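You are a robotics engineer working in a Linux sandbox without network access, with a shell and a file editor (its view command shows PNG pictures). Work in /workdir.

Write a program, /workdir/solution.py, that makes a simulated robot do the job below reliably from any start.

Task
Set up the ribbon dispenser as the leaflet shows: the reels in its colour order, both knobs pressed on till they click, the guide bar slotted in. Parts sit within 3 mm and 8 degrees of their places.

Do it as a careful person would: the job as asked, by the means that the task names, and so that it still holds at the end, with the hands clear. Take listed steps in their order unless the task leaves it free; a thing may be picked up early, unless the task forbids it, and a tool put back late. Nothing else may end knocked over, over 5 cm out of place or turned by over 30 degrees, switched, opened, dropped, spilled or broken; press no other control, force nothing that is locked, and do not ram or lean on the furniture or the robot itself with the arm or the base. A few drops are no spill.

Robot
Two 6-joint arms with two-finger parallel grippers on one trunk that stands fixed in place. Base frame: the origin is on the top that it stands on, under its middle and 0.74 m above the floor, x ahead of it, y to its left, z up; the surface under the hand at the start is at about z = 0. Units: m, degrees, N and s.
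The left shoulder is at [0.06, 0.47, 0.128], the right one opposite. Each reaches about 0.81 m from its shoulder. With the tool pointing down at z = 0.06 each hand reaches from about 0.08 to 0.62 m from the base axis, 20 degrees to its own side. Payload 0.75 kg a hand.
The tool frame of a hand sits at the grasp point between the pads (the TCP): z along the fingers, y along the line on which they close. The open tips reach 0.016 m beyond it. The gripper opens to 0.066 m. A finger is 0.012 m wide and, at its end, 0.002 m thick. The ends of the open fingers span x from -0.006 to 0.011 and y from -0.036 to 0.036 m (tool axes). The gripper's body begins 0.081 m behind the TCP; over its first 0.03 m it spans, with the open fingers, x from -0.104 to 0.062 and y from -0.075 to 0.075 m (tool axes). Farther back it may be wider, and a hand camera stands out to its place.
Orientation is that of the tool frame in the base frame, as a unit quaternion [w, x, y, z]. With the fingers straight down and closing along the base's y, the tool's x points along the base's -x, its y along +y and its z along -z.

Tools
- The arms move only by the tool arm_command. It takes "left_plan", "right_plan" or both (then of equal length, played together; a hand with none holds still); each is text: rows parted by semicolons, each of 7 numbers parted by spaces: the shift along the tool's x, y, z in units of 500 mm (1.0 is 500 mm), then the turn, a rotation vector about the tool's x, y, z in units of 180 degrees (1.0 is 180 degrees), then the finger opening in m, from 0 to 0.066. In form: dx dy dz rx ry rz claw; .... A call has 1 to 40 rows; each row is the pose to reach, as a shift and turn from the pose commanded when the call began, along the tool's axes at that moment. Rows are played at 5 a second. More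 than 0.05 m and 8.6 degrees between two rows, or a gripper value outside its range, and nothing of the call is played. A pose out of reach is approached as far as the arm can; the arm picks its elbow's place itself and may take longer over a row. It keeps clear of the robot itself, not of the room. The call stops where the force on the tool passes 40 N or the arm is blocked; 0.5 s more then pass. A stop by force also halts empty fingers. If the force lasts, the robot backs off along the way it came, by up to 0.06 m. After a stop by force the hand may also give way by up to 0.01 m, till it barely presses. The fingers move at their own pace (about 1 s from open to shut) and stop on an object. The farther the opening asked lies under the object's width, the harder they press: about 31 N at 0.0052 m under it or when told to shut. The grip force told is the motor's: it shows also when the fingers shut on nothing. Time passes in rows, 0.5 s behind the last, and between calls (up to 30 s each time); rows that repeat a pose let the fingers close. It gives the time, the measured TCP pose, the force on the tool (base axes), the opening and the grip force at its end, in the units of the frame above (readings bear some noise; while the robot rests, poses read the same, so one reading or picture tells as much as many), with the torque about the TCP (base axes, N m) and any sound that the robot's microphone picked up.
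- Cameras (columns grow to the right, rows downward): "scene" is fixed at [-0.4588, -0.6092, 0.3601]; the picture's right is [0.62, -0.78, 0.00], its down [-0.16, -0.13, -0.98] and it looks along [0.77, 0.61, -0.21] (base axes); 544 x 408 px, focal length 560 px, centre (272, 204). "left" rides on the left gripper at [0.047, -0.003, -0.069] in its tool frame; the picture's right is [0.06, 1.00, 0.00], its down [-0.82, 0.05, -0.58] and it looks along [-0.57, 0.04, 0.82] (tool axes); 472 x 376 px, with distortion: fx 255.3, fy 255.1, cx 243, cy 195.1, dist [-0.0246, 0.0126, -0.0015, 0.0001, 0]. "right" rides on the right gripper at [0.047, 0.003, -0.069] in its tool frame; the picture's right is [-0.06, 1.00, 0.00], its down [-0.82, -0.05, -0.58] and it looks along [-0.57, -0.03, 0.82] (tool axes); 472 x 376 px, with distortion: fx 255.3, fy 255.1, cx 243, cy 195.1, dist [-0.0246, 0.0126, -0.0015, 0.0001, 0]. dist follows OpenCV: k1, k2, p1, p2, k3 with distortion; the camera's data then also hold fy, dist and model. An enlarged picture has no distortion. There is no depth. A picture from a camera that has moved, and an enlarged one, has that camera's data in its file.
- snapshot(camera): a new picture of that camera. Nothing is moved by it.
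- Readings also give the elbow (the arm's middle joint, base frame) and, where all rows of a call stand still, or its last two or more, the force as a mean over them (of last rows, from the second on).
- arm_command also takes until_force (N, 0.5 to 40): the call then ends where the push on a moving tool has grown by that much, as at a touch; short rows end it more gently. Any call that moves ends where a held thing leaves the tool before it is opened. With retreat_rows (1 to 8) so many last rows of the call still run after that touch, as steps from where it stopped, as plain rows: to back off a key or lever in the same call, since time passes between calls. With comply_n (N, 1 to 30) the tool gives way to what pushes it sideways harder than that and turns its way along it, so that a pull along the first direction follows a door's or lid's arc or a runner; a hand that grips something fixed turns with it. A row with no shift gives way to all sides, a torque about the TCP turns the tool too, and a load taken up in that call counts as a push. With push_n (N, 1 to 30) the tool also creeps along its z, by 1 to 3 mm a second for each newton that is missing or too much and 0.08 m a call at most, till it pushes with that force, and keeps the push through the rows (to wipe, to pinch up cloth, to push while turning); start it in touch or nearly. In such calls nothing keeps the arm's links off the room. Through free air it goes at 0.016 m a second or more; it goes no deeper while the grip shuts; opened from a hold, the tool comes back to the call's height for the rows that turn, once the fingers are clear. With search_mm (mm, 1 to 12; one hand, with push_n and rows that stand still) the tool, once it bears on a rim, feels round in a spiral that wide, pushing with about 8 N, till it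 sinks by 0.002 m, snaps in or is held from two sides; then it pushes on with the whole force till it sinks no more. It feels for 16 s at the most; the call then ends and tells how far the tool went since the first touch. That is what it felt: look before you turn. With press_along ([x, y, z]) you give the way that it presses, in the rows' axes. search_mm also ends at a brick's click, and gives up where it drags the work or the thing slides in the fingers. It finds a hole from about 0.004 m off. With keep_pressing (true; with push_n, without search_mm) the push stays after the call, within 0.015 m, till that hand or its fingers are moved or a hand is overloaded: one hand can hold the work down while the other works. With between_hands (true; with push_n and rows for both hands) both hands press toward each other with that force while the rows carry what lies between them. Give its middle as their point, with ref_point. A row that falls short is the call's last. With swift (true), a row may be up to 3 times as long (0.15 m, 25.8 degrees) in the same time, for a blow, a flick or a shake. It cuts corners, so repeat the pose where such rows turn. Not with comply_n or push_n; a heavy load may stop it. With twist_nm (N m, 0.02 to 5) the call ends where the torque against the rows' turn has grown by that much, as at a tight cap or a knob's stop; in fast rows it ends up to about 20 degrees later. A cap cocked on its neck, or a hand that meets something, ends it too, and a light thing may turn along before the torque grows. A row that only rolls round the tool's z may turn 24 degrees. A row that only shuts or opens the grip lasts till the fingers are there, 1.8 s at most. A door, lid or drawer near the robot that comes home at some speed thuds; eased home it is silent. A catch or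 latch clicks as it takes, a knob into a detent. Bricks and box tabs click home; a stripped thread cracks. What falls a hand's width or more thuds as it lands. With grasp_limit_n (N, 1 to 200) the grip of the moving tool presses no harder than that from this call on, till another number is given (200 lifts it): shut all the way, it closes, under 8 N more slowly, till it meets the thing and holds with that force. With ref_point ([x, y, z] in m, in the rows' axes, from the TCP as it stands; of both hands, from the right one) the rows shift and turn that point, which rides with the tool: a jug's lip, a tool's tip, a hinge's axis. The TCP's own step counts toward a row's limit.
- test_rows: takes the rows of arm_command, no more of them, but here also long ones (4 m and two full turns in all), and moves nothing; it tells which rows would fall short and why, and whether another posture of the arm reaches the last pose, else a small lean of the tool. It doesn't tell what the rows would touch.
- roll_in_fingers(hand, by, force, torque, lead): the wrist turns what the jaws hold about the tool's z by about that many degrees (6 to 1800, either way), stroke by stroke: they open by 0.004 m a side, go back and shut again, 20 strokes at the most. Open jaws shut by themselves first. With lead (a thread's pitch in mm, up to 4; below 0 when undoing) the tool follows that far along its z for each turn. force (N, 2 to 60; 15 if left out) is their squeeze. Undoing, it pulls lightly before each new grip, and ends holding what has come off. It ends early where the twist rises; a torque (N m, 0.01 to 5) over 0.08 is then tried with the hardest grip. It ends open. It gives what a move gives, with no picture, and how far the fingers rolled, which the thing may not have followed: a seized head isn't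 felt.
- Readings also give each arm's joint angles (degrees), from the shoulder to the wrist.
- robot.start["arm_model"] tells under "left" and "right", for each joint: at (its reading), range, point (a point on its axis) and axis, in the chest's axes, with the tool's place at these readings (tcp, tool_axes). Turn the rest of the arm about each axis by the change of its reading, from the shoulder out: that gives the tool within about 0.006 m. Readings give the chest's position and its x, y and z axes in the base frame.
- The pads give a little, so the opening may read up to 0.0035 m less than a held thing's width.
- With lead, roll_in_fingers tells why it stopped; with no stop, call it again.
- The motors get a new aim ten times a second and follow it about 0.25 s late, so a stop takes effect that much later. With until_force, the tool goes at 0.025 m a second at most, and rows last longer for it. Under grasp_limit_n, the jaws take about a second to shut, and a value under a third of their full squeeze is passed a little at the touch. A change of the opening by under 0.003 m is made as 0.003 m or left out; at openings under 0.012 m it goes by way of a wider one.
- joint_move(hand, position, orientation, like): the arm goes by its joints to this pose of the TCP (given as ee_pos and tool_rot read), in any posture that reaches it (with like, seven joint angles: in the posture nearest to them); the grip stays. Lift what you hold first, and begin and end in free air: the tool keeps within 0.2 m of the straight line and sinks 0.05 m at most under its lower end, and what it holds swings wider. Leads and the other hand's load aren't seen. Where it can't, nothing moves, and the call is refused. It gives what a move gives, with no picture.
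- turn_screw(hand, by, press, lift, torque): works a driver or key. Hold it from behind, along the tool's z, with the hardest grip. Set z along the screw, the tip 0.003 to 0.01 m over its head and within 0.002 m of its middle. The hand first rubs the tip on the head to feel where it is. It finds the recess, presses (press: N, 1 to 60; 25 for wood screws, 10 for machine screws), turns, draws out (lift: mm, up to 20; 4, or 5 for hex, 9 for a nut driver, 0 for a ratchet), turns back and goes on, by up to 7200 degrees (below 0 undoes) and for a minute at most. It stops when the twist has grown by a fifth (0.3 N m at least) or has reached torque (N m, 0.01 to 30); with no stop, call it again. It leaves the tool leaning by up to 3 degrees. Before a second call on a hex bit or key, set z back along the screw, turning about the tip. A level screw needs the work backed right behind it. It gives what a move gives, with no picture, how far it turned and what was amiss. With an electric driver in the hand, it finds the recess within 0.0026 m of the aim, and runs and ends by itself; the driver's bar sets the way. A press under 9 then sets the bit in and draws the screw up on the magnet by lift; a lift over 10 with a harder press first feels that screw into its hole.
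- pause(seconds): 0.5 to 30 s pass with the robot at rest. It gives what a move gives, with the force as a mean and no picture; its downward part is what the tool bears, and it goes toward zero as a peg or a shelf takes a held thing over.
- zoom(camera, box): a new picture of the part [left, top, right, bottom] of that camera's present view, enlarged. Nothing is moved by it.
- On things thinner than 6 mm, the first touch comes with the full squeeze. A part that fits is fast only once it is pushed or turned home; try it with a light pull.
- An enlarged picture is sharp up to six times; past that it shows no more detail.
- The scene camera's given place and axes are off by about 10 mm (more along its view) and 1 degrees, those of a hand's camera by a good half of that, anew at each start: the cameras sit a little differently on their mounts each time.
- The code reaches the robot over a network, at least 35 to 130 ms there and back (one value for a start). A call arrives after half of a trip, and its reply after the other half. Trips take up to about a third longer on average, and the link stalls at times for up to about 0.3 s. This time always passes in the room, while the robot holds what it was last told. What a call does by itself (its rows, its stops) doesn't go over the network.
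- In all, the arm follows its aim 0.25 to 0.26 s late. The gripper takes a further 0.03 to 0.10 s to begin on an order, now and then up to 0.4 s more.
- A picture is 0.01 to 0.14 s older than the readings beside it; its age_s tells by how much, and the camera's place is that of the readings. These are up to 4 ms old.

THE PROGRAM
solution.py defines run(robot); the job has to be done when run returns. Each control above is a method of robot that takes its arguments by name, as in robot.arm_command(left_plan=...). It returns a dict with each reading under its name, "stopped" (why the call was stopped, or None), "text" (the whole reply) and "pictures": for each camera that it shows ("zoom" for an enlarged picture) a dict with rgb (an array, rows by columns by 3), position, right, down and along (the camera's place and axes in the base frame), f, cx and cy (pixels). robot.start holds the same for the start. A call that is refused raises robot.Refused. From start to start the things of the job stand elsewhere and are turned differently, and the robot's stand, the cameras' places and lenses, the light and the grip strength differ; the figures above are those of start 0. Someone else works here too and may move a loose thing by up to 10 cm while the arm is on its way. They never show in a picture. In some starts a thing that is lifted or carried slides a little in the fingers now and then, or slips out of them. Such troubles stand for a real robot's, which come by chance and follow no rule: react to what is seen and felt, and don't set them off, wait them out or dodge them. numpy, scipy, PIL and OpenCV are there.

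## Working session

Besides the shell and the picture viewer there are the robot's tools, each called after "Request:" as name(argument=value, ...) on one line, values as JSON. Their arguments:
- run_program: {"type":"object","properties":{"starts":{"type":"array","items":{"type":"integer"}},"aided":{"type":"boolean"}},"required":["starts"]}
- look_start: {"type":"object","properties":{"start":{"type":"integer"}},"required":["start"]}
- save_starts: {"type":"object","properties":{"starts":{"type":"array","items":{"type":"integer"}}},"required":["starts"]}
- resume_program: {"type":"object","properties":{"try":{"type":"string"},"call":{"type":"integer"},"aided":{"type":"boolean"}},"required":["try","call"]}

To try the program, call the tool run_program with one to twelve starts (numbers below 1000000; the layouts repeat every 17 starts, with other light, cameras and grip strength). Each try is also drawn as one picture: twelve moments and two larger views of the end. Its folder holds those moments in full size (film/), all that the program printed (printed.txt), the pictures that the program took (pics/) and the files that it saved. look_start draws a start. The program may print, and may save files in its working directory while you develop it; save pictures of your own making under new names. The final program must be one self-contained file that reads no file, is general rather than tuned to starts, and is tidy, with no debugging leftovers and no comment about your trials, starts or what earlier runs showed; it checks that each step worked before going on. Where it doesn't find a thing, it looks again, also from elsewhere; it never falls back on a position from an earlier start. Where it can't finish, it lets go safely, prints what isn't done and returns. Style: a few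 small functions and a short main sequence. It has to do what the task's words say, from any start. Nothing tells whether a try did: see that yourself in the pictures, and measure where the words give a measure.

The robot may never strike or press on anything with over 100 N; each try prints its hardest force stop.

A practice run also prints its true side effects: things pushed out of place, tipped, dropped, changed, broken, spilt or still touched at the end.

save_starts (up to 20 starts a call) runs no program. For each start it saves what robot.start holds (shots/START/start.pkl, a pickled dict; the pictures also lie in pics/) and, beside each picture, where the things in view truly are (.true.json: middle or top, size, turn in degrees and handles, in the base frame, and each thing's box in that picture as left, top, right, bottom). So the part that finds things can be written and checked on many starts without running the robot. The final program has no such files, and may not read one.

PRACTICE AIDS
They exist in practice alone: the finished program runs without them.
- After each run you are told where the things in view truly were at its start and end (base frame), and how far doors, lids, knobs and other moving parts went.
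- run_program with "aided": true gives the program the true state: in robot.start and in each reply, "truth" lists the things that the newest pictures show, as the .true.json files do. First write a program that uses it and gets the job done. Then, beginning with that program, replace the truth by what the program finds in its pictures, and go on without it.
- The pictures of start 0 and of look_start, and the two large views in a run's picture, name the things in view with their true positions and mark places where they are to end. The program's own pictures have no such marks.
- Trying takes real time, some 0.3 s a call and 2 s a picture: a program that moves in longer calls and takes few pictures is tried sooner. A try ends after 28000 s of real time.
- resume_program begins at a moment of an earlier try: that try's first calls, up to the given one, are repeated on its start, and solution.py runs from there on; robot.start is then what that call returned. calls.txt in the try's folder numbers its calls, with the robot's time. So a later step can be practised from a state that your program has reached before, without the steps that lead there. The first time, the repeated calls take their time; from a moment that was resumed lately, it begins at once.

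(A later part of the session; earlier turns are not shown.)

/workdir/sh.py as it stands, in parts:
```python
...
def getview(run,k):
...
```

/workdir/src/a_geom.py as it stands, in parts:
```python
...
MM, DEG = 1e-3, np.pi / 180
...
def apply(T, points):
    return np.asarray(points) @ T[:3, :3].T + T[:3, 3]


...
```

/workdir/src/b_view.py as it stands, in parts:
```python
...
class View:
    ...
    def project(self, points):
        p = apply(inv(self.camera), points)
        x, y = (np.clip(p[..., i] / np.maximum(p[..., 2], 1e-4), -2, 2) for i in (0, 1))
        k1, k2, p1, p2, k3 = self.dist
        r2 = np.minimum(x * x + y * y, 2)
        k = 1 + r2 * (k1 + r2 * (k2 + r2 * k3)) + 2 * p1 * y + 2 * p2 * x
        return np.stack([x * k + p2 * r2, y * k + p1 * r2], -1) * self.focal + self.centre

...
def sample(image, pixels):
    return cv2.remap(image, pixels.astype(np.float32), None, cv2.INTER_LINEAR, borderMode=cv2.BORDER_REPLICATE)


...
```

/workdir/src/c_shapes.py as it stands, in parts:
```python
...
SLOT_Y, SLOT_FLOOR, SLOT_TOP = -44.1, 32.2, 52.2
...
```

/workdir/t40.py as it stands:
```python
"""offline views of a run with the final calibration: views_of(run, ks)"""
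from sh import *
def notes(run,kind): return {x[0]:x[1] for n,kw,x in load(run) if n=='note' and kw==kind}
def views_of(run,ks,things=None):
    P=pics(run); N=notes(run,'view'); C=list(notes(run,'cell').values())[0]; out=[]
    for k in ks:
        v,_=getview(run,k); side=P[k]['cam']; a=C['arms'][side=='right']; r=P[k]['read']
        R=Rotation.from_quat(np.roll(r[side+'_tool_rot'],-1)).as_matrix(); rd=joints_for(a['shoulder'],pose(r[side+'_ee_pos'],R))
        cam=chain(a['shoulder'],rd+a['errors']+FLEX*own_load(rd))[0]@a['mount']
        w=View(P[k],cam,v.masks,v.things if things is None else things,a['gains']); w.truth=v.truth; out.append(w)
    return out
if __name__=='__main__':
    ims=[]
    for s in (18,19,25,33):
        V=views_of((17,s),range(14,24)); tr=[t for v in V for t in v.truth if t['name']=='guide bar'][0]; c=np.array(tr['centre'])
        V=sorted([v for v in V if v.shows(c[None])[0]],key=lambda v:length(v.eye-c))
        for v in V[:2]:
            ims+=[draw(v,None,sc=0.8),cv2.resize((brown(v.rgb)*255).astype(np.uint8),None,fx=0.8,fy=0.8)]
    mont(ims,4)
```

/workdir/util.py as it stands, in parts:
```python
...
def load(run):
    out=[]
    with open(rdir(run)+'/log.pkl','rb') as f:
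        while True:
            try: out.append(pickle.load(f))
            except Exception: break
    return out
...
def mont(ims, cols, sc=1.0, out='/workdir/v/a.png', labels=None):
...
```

View /workdir/v/a.png

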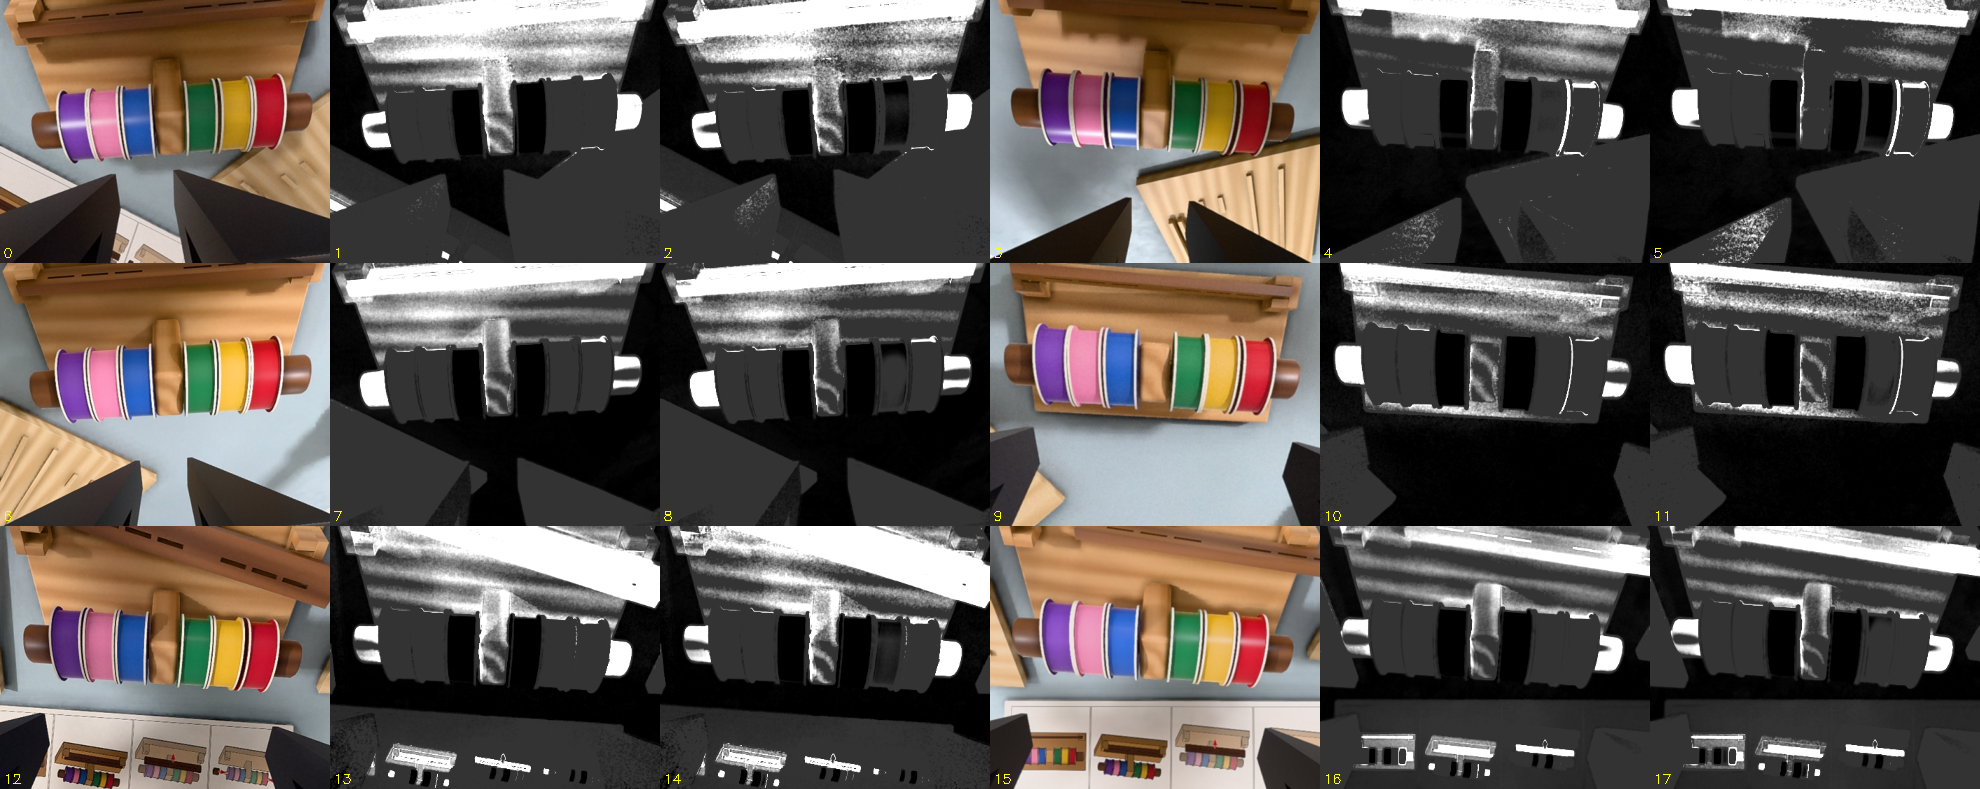

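```bash
cd /workdir
head -8 runs/017_start27/log.txt | cut -c1-120; cat > t43.py <<'E'
from t40 import *
ims=[]
for run,k in (((16,12),481),((16,0),189),((16,5),240)):
    v,S=getview(run,k); st=[T for t,T in S if t.name=='stand'][0]
    g=np.stack(np.meshgrid(np.arange(-115,115,0.2),SLOT_Y-3,np.arange(70,15,-0.2),indexing='ij'),-1)[:,0].transpose(1,0,2)*MM
    ims.append(np.clip(sample(v.rgb,v.project(apply(st,g)))*1.5,0,255).astype(np.uint8))
for run,k in (((17,24),301),((17,26),456),((17,19),289)):
    v,S=getview(run,k); st=[T for t,T in S if t.name=='stand'][0]
    ims.append(np.clip(sample(v.rgb,v.project(apply(st,g)))*1.5,0,255).astype(np.uint8))
for im in ims:
    for z in (32.2,45.2,58.2): im[int((70-z)*5),::8]=(0,255,0)
    for x in (-100,-70.5,-47,-23.5,23.5,47,70.5,100): im[::8,int((x+115)*5)]=(0,255,0)
mont(ims[1:5],1)
E
python t43.py; python - <<'E'
from util import *
L=load((17,27))
for n,kw,r in L[:40]:
    if n!='note' and 'left_ee_pos' in r: print(n,r['left_ee_pos'],r['right_ee_pos'])
E
```

```text
  16s c10 p4 TROUBLE no clear way for the left arm
  29s c19 p6 TROUBLE no clear way for the left arm
  43s c29 p8 TROUBLE no clear way for the left arm
  57s c38 p10 TROUBLE no clear way for the left arm
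  72s c48 p12 TROUBLE no clear way for the left arm
  85s c57 p14 TROUBLE no clear way for the left arm
 100s c67 p16 TROUBLE no clear way for the left arm
 114s c76 p18 TROUBLE no clear way for the left arm
start [0.3361, 0.1069, 0.2225] [0.2995, -0.1875, 0.2543]
arm_command [0.3361, 0.1068, 0.2224] [0.299, -0.1874, 0.2543]
arm_command [0.3361, 0.1068, 0.2224] [0.2991, -0.1874, 0.2544]
joint_move [0.3298, 0.1154, 0.2396] [0.2991, -0.1874, 0.2544]
arm_command [0.2813, 0.3602, 0.3196] [0.2991, -0.1874, 0.2544]
joint_move [0.2812, 0.3603, 0.3195] [0.2912, -0.1971, 0.2709]
arm_command [0.281, 0.3604, 0.3193] [0.2797, -0.3607, 0.3211]
arm_command [0.2409, 0.1235, 0.3419] [0.2795, -0.3609, 0.3209]
arm_command [0.2091, 0.3764, 0.3609] [0.2793, -0.3611, 0.3207]
arm_command [0.2091, 0.3764, 0.3607] [0.2792, -0.3611, 0.3206]
arm_command [0.2091, 0.3764, 0.3606] [0.2793, -0.3612, 0.3206]
joint_move [0.1873, 0.379, 0.3666] [0.2793, -0.3612, 0.3205]
arm_command [0.2804, 0.3602, 0.3187] [0.2791, -0.3614, 0.3204]
joint_move [0.2804, 0.3601, 0.3189] [0.2635, -0.37, 0.3327]
arm_command [0.2411, 0.1236, 0.3425] [0.2632, -0.3702, 0.3327]
arm_command [0.2091, 0.3793, 0.3611] [0.2628, -0.37, 0.3327]
arm_command [0.2091, 0.3793, 0.3609] [0.2627, -0.37, 0.3326]
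arm_command [0.2091, 0.3793, 0.3608] [0.2627, -0.37, 0.3326]
joint_move [0.1878, 0.3811, 0.3669] [0.2626, -0.37, 0.3326]
arm_command [0.2789, 0.3592, 0.32] [0.2624, -0.3701, 0.3326]
joint_move [0.279, 0.3591, 0.3201] [0.2466, -0.3787, 0.3446]
arm_command [0.279, 0.359, 0.3203] [0.2815, -0.3591, 0.3189]
arm_command [0.2411, 0.1213, 0.3425] [0.2817, -0.359, 0.3189]
arm_command [0.209, 0.3773, 0.3606] [0.2818, -0.3587, 0.319]
arm_command [0.209, 0.3773, 0.3604] [0.2818, -0.3586, 0.319]
arm_command [0.209, 0.3773, 0.3602] [0.2818, -0.3586, 0.3191]
joint_move [0.1875, 0.3793, 0.3665] [0.2819, -0.3586, 0.3191]
arm_command [0.2796, 0.3595, 0.3207] [0.2818, -0.3584, 0.3189]
```

View /workdir/v/a.png

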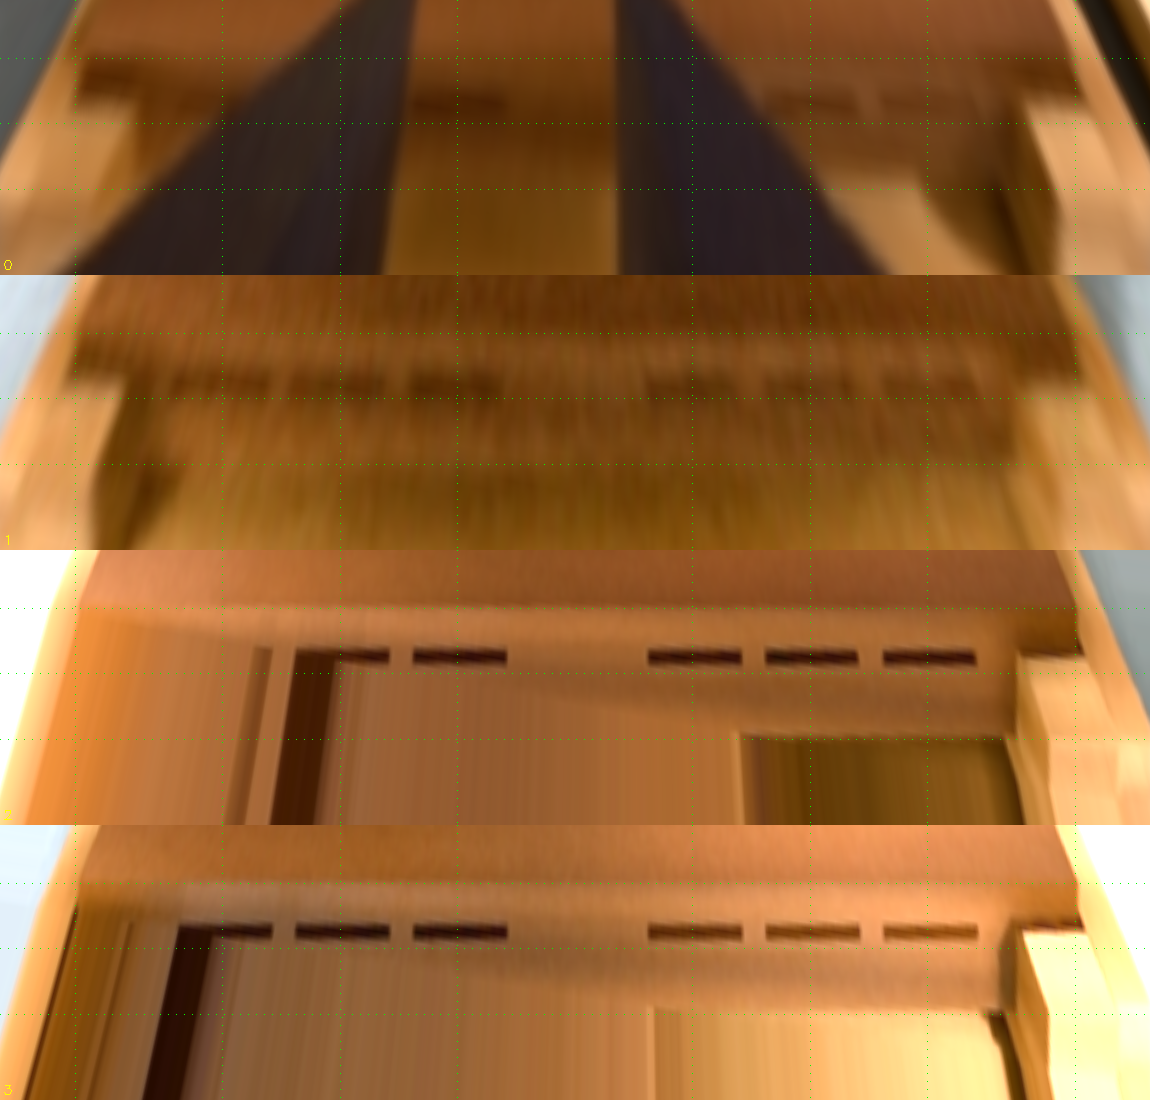

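```bash
cd /workdir && wc -l src/*.py && cat src/a_geom.py src/b_view.py
```

```text
  109 src/a_geom.py
  163 src/b_view.py
  113 src/c_shapes.py
   45 src/d_kin.py
  149 src/e_arm.py
  147 src/f_cell.py
  371 src/g_see.py
   90 src/h_plan.py
  232 src/i_do.py
   71 src/j_main.py
   54 src/x_dev.py
   14 src/y5.py
    8 src/y6.py
   23 src/y7.py
 1589 total
from contextlib import suppress
from itertools import product

import cv2
import numpy as np
from scipy.ndimage import gaussian_filter1d
from scipy.optimize import least_squares, linear_sum_assignment
from scipy.spatial import ConvexHull
from scipy.spatial.transform import Rotation

MM, DEG = 1e-3, np.pi / 180
X, Y, Z = np.eye(3)


class Trouble(Exception):
    """A step did not work out."""


# ---------------------------------------------------------------- geometry

def unit(v):
    return v / (np.linalg.norm(v, axis=-1, keepdims=True) + 1e-12)


def length(v):
    return np.linalg.norm(v, axis=-1)


def ramp(value, low, high):
    return np.clip((value - low) / (high - low), 0, 1)


def turn(rotvec):
    return cv2.Rodrigues(np.asarray(rotvec, float))[0]


def rotvec(R):
    return Rotation.from_matrix(R).as_rotvec()


def pose(place=(0, 0, 0), R=np.eye(3)):
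    T = np.eye(4)
    T[:3, :3], T[:3, 3] = R, place
    return T


def inv(T):
    return pose(-T[:3, :3].T @ T[:3, 3], T[:3, :3].T)


def apply(T, points):
    return np.asarray(points) @ T[:3, :3].T + T[:3, 3]


def nudged(T, step):
    """T shifted by step[:3] and turned about its own origin by step[3:], in the outer axes."""
    return pose(T[:3, 3] + step[:3], turn(step[3:]) @ T[:3, :3] if len(step) > 3 else T[:3, :3])


def gap(A, B):
    """The step that nudges A onto B."""
    return np.r_[B[:3, 3] - A[:3, 3], rotvec(B[:3, :3] @ A[:3, :3].T)]


class Solid:
    """A convex solid. A face's tone is 1 if it has the colour by which its thing is known, 0 if not.

    end_tone is that of the faces that look along x."""

    def __init__(self, points, tone=1.0, end_tone=None):
        hull = ConvexHull(points)
        self.points = hull.points[hull.vertices]
        self.planes = np.unique(hull.equations.round(7), axis=0)
        self.tones = np.where(np.abs(self.planes[:, 0]) > 0.9, tone if end_tone is None else end_tone, tone)
        face, corner = np.nonzero(hull.neighbors > np.arange(len(hull.neighbors))[:, None])
        normals = hull.equations[np.c_[face, hull.neighbors[face, corner]], :3]
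        ends = hull.points[hull.simplices[face[:, None], (corner[:, None] + [1, 2]) % 3]]
        bend = (normals[:, 0] * normals[:, 1]).sum(1)
        real = bend < 0.9999
        self.ends, self.normals, self.sharp = ends[real], normals[real], bend[real] < 0.6

    def edges(self, eye):
        facing = np.einsum('ijk,ik->ij', self.normals, eye - self.ends[:, 0]) > 0
        return self.ends[(facing[:, 0] != facing[:, 1]) | (self.sharp & facing[:, 0])]

    def hit(self, eye, rays):
        """How many ray lengths from the eye each ray enters the solid (inf if it misses), and the tone there."""
        slope = rays @ self.planes[:, :3].T + 1e-15
        t = -(self.planes @ np.r_[eye, 1]) / slope
        fronts, leave = np.where(slope < 0, t, 0), np.where(slope > 0, t, np.inf).min(1)
        enter = fronts.max(1)
        return np.where(enter < leave, enter, np.inf), self.tones[fronts.argmax(1)] * (enter < leave)

    def distance(self, points):
        return (points @ self.planes[:, :3].T + self.planes[:, 3]).max(-1)


def box(x, y, z, bevel=0.0, **tones):
    """A box from its spans in mm."""
    corners = np.array(list(product(x, y, z)), float)
    inward = np.sign(corners.mean(0) - corners) * bevel
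    return Solid(np.vstack([corners + inward * (1 - axis) for axis in (X, Y, Z)]) * MM, **tones)


def lathe(profile, y=0.0, z=0.0, sides=40, **tones):
    """A round solid along x from (x, radius) pairs in mm."""
    angles = np.linspace(0, 2 * np.pi, sides, endpoint=False)
    points = [(x, y + r * np.cos(a), z + r * np.sin(a)) for x, r in profile for a in angles]
    return Solid(np.array(points) * MM, **tones)


# ---------------------------------------------------------------- fitting shapes to pictures

OPPONENTS = np.array([[0.33, 1.5, 0], [0.33, -1.5, 1.2], [0.33, 0, -1.2]], np.float32)


def camera_of(picture):
    return pose(picture['position'], turn(rotvec(np.c_[picture['right'], picture['down'], picture['along']])))


class View:
    """A picture and its camera. masks are things that ride with the camera, things those that stand around."""

    def __init__(self, picture, camera, masks, things=(), gains=1.0):
        self.camera, self.masks, self.things, self.arm, self.read = camera, masks, things, None, None
        self.focal = np.array([picture['f'], picture.get('fy', picture['f'])])
        self.centre = np.array([picture['cx'], picture['cy']]) - 0.5
        self.dist = np.array(picture.get('dist', np.zeros(5)), float)
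        self.rgb = cv2.GaussianBlur((picture['rgb'] * gains).astype(np.float32), (0, 0), 0.6)
        self.size, self.toned = np.array(self.rgb.shape[1::-1]), {}

    @property
    def eye(self):
        return self.camera[:3, 3]

    def tone(self, tone):
        if tone not in self.toned:
            self.toned[tone] = tone(self.rgb).astype(np.float32)
        return self.toned[tone]

    def project(self, points):
        p = apply(inv(self.camera), points)
        x, y = (np.clip(p[..., i] / np.maximum(p[..., 2], 1e-4), -2, 2) for i in (0, 1))
        k1, k2, p1, p2, k3 = self.dist
        r2 = np.minimum(x * x + y * y, 2)
        k = 1 + r2 * (k1 + r2 * (k2 + r2 * k3)) + 2 * p1 * y + 2 * p2 * x
        return np.stack([x * k + p2 * r2, y * k + p1 * r2], -1) * self.focal + self.centre

    def shows(self, points, but=None):
        pixels = self.project(points)
        seen = ((pixels > 3) & (pixels < self.size - 4)).all(-1)
        for mask in self.masks:
            seen[seen] = ~mask.hides(0 * X, apply(inv(self.camera), points[seen]))
        for thing in self.things:
            if thing.tone and thing.pose is not None and thing is not but:
                seen[seen] = ~thing.hides(self.eye, points[seen])
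        return seen


def sample(image, pixels):
    return cv2.remap(image, pixels.astype(np.float32), None, cv2.INTER_LINEAR, borderMode=cv2.BORDER_REPLICATE)


def outline(view, thing, T, count=500):
    """Visible edge points of a thing at pose T, their normals in the picture and the step in tone there."""
    eye = apply(inv(T), view.eye)
    ends = np.vstack([solid.edges(eye) for solid in thing.solids])
    run = np.r_[0, np.cumsum(length(np.diff(unit(ends - eye), axis=1)[:, 0]))]
    at = np.interp(np.arange(0, run[-1], 1 / view.focal[0]), run, np.arange(len(run)))
    along = np.diff(ends, axis=1)[at.astype(int), 0]
    points = ends[at.astype(int), 0] + along * (at % 1)[:, None]
    keep = np.nonzero(view.shows(apply(T, points), thing))[0]
    keep = keep[::len(keep) // count + 1]
    points, along, rays = points[keep], unit(along[keep]), points[keep] - eye
    across = unit(np.cross(rays, along)) * 0.4 * MM
    depths, tones = np.stack([s.hit(eye, np.vstack([rays, rays + across, rays - across])) for s in thing.solids], 1)
    tones = np.take_along_axis(tones, depths.argmin(0)[None], 0).reshape(3, -1)
    keep = depths.min(0)[:len(rays)] > 1 - 0.3 * MM / length(rays)
    here, ahead, aside = (view.project(apply(T, points + d)) for d in (0, along * MM, across))
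    normals = unit(ahead - here)[:, ::-1] * [1, -1]
    normals *= np.sign(((aside - here) * normals).sum(1, keepdims=True))
    return apply(T, points[keep]), normals[keep], (tones[1] - tones[2])[keep]


def edge_strengths(view, tone, pixels, normals, steps, reach):
    """For each edge point and each half pixel along its normal: how well such an edge shows, and the contrast."""
    lines = pixels[:, None] + normals[:, None] * np.arange(-reach - 2, reach + 2.1, 0.5)[:, None]
    sideways = normals[:, None, ::-1] * [1, -1]
    colours, tones = (sum(sample(image, lines + k * sideways) for k in (-1.5, 0, 1.5)) / 3
                      for image in (view.rgb, view.tone(tone)))
    contrast = length(gaussian_filter1d(colours @ OPPONENTS, 1.2, axis=1, order=1))
    strength = contrast / (gaussian_filter1d(colours.mean(2), 8, axis=1) + 25) / 0.02
    agrees = ramp(gaussian_filter1d(tones, 2.5, axis=1, order=1) * steps[:, None], 0.003, 0.025)
    gate = np.where(np.abs(steps)[:, None] > 0.9, 0.2 + 0.8 * agrees, np.where(np.abs(steps)[:, None] > 0.1, 1, 0.5))
    return (gate * strength ** 2 / (1 + strength ** 2))[:, 4:-4], contrast[:, 4:-4]


def nearest_edges(offsets, strengths, contrast, within=2.5):
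    """Offset and strength of the likeliest peak of contrast on each line."""
    before, here, after = contrast[:, :-2], contrast[:, 1:-1], contrast[:, 2:]
    peaks = strengths[:, 1:-1] * (here >= before) * (here >= after)
    peaks *= ramp(here / (here.max(1, keepdims=True) + 1e-6), 0.15, 0.5)
    fine = offsets[1:-1] + np.clip(0.25 * (after - before) / np.maximum(2 * here - before - after, 1e-6), -0.25, 0.25)
    best = np.arange(len(peaks)), (peaks * np.exp(-0.5 * (fine / within) ** 2)).argmax(1)
    return fine[best], peaks[best]


def best_step(offsets, strengths, J, start):
    """Random search for the step, in units of the prior's spread, that lays most edge points on edges."""
    rng = np.random.default_rng(0)
    rows, blur = np.arange(len(J)), offsets[-1] / 4
    steps = np.vstack([np.zeros(J.shape[1]), start + rng.normal(size=(1500, J.shape[1]))])
    while blur > 0.6:
        table = cv2.dilate(strengths, np.ones((1, 2 * int(blur) + 1)))
        table = gaussian_filter1d(table, blur, axis=1, mode='constant')
        table[:, [0, -1]] = 0
        columns = np.clip(np.rint(2 * (steps @ J.T - offsets[0])), 0, len(offsets) - 1).astype(int)
        score = table[rows, columns].mean(1) - 0.002 * ((steps - start) ** 2).sum(1)
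        best = steps[np.argsort(-score)[:30]]
        scatter = np.linalg.cholesky(np.linalg.inv(J.T @ J / len(J) * (2.5 / blur) ** 2 + 6 * np.eye(J.shape[1])))
        steps = np.vstack([best, np.repeat(best, 15, 0) + rng.normal(size=(450, J.shape[1])) @ scatter.T])
        blur *= 0.75
    return steps[0]


def edge_table(views, thing, T, spread, limit):
    """Offsets searched, edge strengths and contrasts there, and the pixels that each edge point moves per nudge."""
    lines, rates = [], []
    for view in views:
        points, normals, steps = outline(view, thing, T, 200 + 400 // len(views))
        if len(points) > 15:
            pixels = view.project(points)
            moves = spread.T[:, None, :3] + np.cross(spread.T[:, None, 3:], points - T[:3, 3])
            rates.append(((view.project(points + 0.01 * moves) - pixels) * normals).sum(2).T / 0.01)
            lines.append((view, thing.tone, pixels, normals, steps))
    if not lines:
        return None
    J = np.vstack(rates)
    reach = int(np.clip(2.5 * np.median(length(J)), 4, limit))
    return np.arange(-reach, reach + 0.1, 0.5), *np.hstack([edge_strengths(*line, reach) for line in lines]), J


def fit(views, thing, guess, spread):
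    """Lay a thing's edges on those of the pictures. spread (6 x n) spans the likely nudges of the guess.

    Returns the share of the edges that the pictures bear out, and the pose."""
    state, quality = np.zeros(spread.shape[1]), 0.0
    for limit in (40, 8, 4, 4, 4):
        table = edge_table(views, thing, nudged(guess, spread @ state), spread, limit)
        if table is None:
            return 0.0, guess
        offsets, strengths, contrast, J = table
        if limit > 4:
            some = slice(None, None, len(J) // 250 + 1)
            state += best_step(offsets, strengths[some], J[some], -state)
            continue
        miss, found = nearest_edges(offsets, strengths, contrast)
        step = np.zeros_like(state)
        for _ in range(6):
            weight = found / (1 + ((miss - J @ step) / 0.8) ** 2) ** 2
            step = np.linalg.solve(J.T * weight @ J + np.eye(len(state)), J.T @ (weight * miss) - state)
        state, quality = state + step, np.mean(found * (np.abs(miss - J @ step) < 1.2))
    return quality, nudged(guess, spread @ state)


def spread(shift, angle):
    """Likely nudges from a shift in mm and an angle in degrees, each one number or one per axis."""
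    return np.diag(np.r_[np.ones(3) * shift * MM, np.ones(3) * angle * DEG])


def best_of(scored):
    return max(scored, key=lambda pair: pair[0], default=(-np.inf, None))
```

```bash
cd /workdir && cat src/c_shapes.py src/d_kin.py
```

```text
# ---------------------------------------------------------------- the colours and shapes of things

def wood(rgb):
    return ramp((rgb[..., 0] - rgb[..., 2]) / (rgb[..., 0] + rgb[..., 2] + 20), -0.08, 0.35)


def bluish(rgb):
    return ramp(wood(rgb), 0.17, 0.12)


def black(rgb):
    return ramp(rgb.max(-1), 110, 45)


def hued(first, last, pale, full):
    """The tone of a colour with a hue between two angles and a saturation over pale, or better full."""
    def tone(rgb):
        hue, saturation, value = cv2.split(cv2.cvtColor(rgb, cv2.COLOR_RGB2HSV))
        beyond = np.abs((hue - (first + last) / 2 + 180) % 360 - 180) - (last - first) / 2
        return ramp(beyond, 2, -2) * ramp(saturation * value / (value + 12), pale, full)
    return tone


def brown(rgb):
    redness = np.log(rgb + 15) @ [1, -1.12, 0.12]
    return 0.8 * hued(10, 34, 0.25, 0.45)(rgb) * ramp(redness, 0.23, 0.33) + 0.2 * ramp(redness, -0.06, 0.06)


COLOURS = {'red': hued(-13, 10, 0.35, 0.6), 'yellow': hued(38.5, 70, 0.25, 0.55), 'green': hued(85, 175, 0.2, 0.45),
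           'blue': hued(208, 240, 0.3, 0.55), 'purple': hued(255, 305, 0.2, 0.45), 'pink': hued(315, 347, 0.15, 0.35)}

ROD_Y, ROD_Z, ROD_END, POST, REEL_PITCH, KNOB_X = 15.0, 84.5, 96.3, 10.5, 23.5, 94.5
SLOT_Y, SLOT_FLOOR, SLOT_TOP = -44.1, 32.2, 52.2
STAND = [box((-112, 112), (-58, 58), (3.2, 24), 0.7),
         box((-POST, POST), (ROD_Y - 18.7, ROD_Y + 18.7), (21, 102), 1.7),
         lathe([(-ROD_END, 5), (1 - ROD_END, 6), (ROD_END - 1, 6), (ROD_END, 5)], ROD_Y, ROD_Z, tone=0.5)]
STAND += [box((e * 100.7, e * 108), (SLOT_Y - 10, SLOT_Y + 10), (24, SLOT_TOP)) for e in (-1, 1)]
STAND += [box((e * 88.3, e * 107.9), (SLOT_Y + s * 4.4, SLOT_Y + s * 10), (24, SLOT_TOP))
          for e in (-1, 1) for s in (-1, 1)]
REEL = [lathe([(-9.5, 25), (9.5, 25)]), lathe([(-11.05, 7.5), (11.05, 7.5)], sides=20, tone=0.5)]
REEL += [lathe([(e * 9.5, 27), (e * 11, 27)], tone=0, end_tone=1) for e in (-1, 1)]
REEL_HULL = lathe([(-11, 27), (11, 27)], sides=24)
KNOB = [lathe([(-11.4, 9.3), (-10.2, 12.55), (-7.65, 14), (10.4, 14), (11.4, 13)]),
        lathe([(0, 7.3), (11.45, 7.3)], sides=20, tone=0.5)]
HOLE = [lathe([(11.3, 7.3), (11.4, 7.3)], tone=0.5)]
BAR = [box((-100, 100), (-3, 3), (-13, 13))]
BOARD = [box((-135, 135), (-110, 110), (0, 15))]
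RAILS = [box((-105, 105), (s * 50, s * 92), (0, 19)) for s in (-1, 1)]
PAGE = pose(0.005 * Z, turn(Y * 30 * DEG))
LEAFLET = [Solid(apply(PAGE, box((0, 1), (-210, 210), (0, 300)).points))]
LEAFLET_HULL = Solid(np.vstack([LEAFLET[0].points, box((0, 193), (-210, 210), (0, 1)).points]))
TABLE = [box((-900, 900), (-900, 900), (-99, 0))]
WALLS = [box((-1500, 99), (0, 99), (0, 1500)), box((0, 99), (-1500, 99), (0, 1500))]
TRUNK = [box((-48, 48), (-48, 48), (-30, 110), 25), Solid(box((-30, 30), (-30, 30), (0, 900)).points @ [X, Y, Z - 0.2 * X])]
TRUNK += [box((-150, 165), (s * 365, s * 575), (-60, 110), 55) for s in (-1, 1)]


def fingers(opening, *levels, grown=0.0):
    """The two fingers between two levels, given in mm from their tips."""
    corners = [(x, y, 16 - t) for t in levels for x in (-2 - 0.334 * t - grown, 8.2 + 0.195 * t + grown)
               for y in (0.4 + 0.087 * t - grown, 1 + 0.463 * t + grown)]
    return [Solid((np.array(corners) * MM + Y * opening / 2) * [1, side, 1]) for side in (-1, 1)]


FINGER_MASKS = {side: Solid(np.array([(x, side * y, 17.5) for x in (-3, 9.5) for y in (-0.8, 2.5)]
                                     + [(x, side * y, -60) for x in (-28, 34) for y in (5, 29)]) * MM)
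                for side in (-1, 1)}
FINGER_BALLS = np.array([(3 - 0.04 * t + k * (4 + 0.14 * t), side * (0.7 + 0.26 * t), 16 - t, 1 + 0.185 * t)
                         for t in (1, 5, 11, 19, 30, 45, 68) for k in (-1, 0, 1) for side in (-1, 1)]) * MM
HAND_BALLS = np.array([(x, y, -96, 16) for x in (-14, 17) for y in range(-60, 61, 20)]
                      + [(x, y, z, 20) for x, z in ((-65, -119), (-90, -110)) for y in (-10, 10)]
                      + [(49, 0, -73, 16), (0, 0, -135, 38), (0, 0, -170, 38)]) * MM


class Thing:
    """Something on the table: its solids as seen, its hulls as kept clear of, its colour and its pose."""

    def __init__(self, name, solids, tone=None, hulls=None, T=None):
        self.name, self.solids, self.tone, self.hulls, self.pose = name, solids, tone, hulls or solids, T
        self.radius = max(length(hull.points).max() for hull in self.hulls)

    def hides(self, eye, points):
        eye, rays = apply(inv(self.pose), eye), (points - eye) @ self.pose[:3, :3]
        hidden = length(np.cross(unit(rays), eye)) < self.radius
        hidden[hidden] = np.any([hull.hit(eye, rays[hidden])[0] < 1 for hull in self.hulls], 0)
        return hidden

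    def clearance(self, balls):
        rough = length(balls[:, :3] - self.pose[:3, 3]) - self.radius - balls[:, 3]
        if rough.min() > 0.04:
            return rough.min()
        near = balls[rough <= 0.04]
        points = apply(inv(self.pose), near[:, :3])
        return min((hull.distance(points) - near[:, 3]).min() for hull in self.hulls)


class Part(Thing):
    """A thing to be fitted. holds are poses that it may have in the hand, turns those that leave it the same.

    It goes to its seat on the stand along way, by depth mm from the first touch, and may stop slack mm short."""

    def __init__(self, name, solids, tone, hull, holds, rolls, flips):
        super().__init__(name, solids, tone, [hull])
        half, self.width, self.rest = hull.points.max(0) * [1, 2, 1]
        self.balls = np.array([(x * max(half - self.rest, 0), 0, 0, self.rest + MM) for x in np.linspace(-1, 1, 9)])
        self.holds = [pose(np.array([3, 0, depth]) * MM, turn(Y * pitch * DEG)) @ pose(along * MM * X, turn(Z * yaw * DEG))
                      for depth, pitch, along, yaw in product(*holds, (0, 180)[:3 - len(flips)])]
        self.turns = np.array([pose(R=turn(Z * flip * DEG) @ turn(X * roll * DEG)) for flip in flips for roll in rolls])
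        self.round, self.flips, self.opening = len(rolls) > 2, len(flips), min(1.3 * self.width + 0.007, 0.065)
        self.freedom = np.array([1, 1, self.round, self.round, self.round, 1])
        self.seat, self.way, self.depth, self.slack = None, None, None, None


# ---------------------------------------------------------------- the arms' geometry

UPPER_ARM, FOREARM, HAND = np.array([0.05955, 0, 0.3]), 0.3, 0.1997
JOINT_AXES = (Z, Y, Y, X, Y, X)
LINKS = (0 * X, UPPER_ARM, FOREARM * X, 0 * X, 0 * X, HAND * X)
FLANGE = np.c_[-Z, Y, X]
LOWEST, HIGHEST = np.radians([[-165, -95, -58, -120, 18, -170], [165, 64, 80, 120, 122, 170]])


def chain(shoulder, q):
    """Tool pose, joint places and joint axes at the joint angles q."""
    R, place, places, axes = np.eye(3), shoulder, [], []
    for angle, axis, link in zip(q, JOINT_AXES, LINKS):
        places.append(place)
        axes.append(R @ axis)
        R = R @ turn(axis * angle)
        place = place + R @ link
    return pose(place, R @ FLANGE), np.array(places), np.array(axes)


def joints_for(shoulder, T):
    """Joint angles, elbow up, that put the tool at T or stretch toward it."""
    x, y, z = T[:3, 3] - HAND * T[:3, 2] - shoulder
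    upper, span = np.linalg.norm(UPPER_ARM), np.sqrt(x * x + y * y + z * z)
    bend = np.arccos(np.clip((span ** 2 - upper ** 2 - FOREARM ** 2) / (2 * upper * FOREARM), -1, 1))
    rise = np.arcsin(z / span) + np.arctan2(FOREARM * np.sin(bend), upper + FOREARM * np.cos(bend))
    waist, lean = np.arctan2(y, x), np.arctan2(UPPER_ARM[2], UPPER_ARM[0]) - rise
    W = (turn(Z * waist) @ turn(Y * (bend - rise))).T @ T[:3, :3] @ FLANGE.T
    return np.array([waist, lean, bend - rise - lean, np.arctan2(W[1, 0], -W[2, 0]),
                     np.arccos(np.clip(W[0, 0], -1, 1)), np.arctan2(W[0, 1], W[0, 2])])


def jacobian(q):
    T, places, axes = chain(np.zeros(3), q)
    return np.vstack([np.cross(axes, T[:3, 3] - places).T, axes.T])


def own_load(q):
    """Torque of the arm's weight on each joint, in N m."""
    T, places, axes = chain(np.zeros(3), q)
    lumps = ((1, 7.8, 0.69 * places[2]), (2, 7.2, 0.42 * places[2] + 0.58 * places[3]),
             (5, 8.0, places[3] + 0.085 * T[:3, 2]))
    return sum((np.arange(6) <= last) * (np.cross(at - places, -weight * Z) * axes).sum(1) for last, weight, at in lumps)
```

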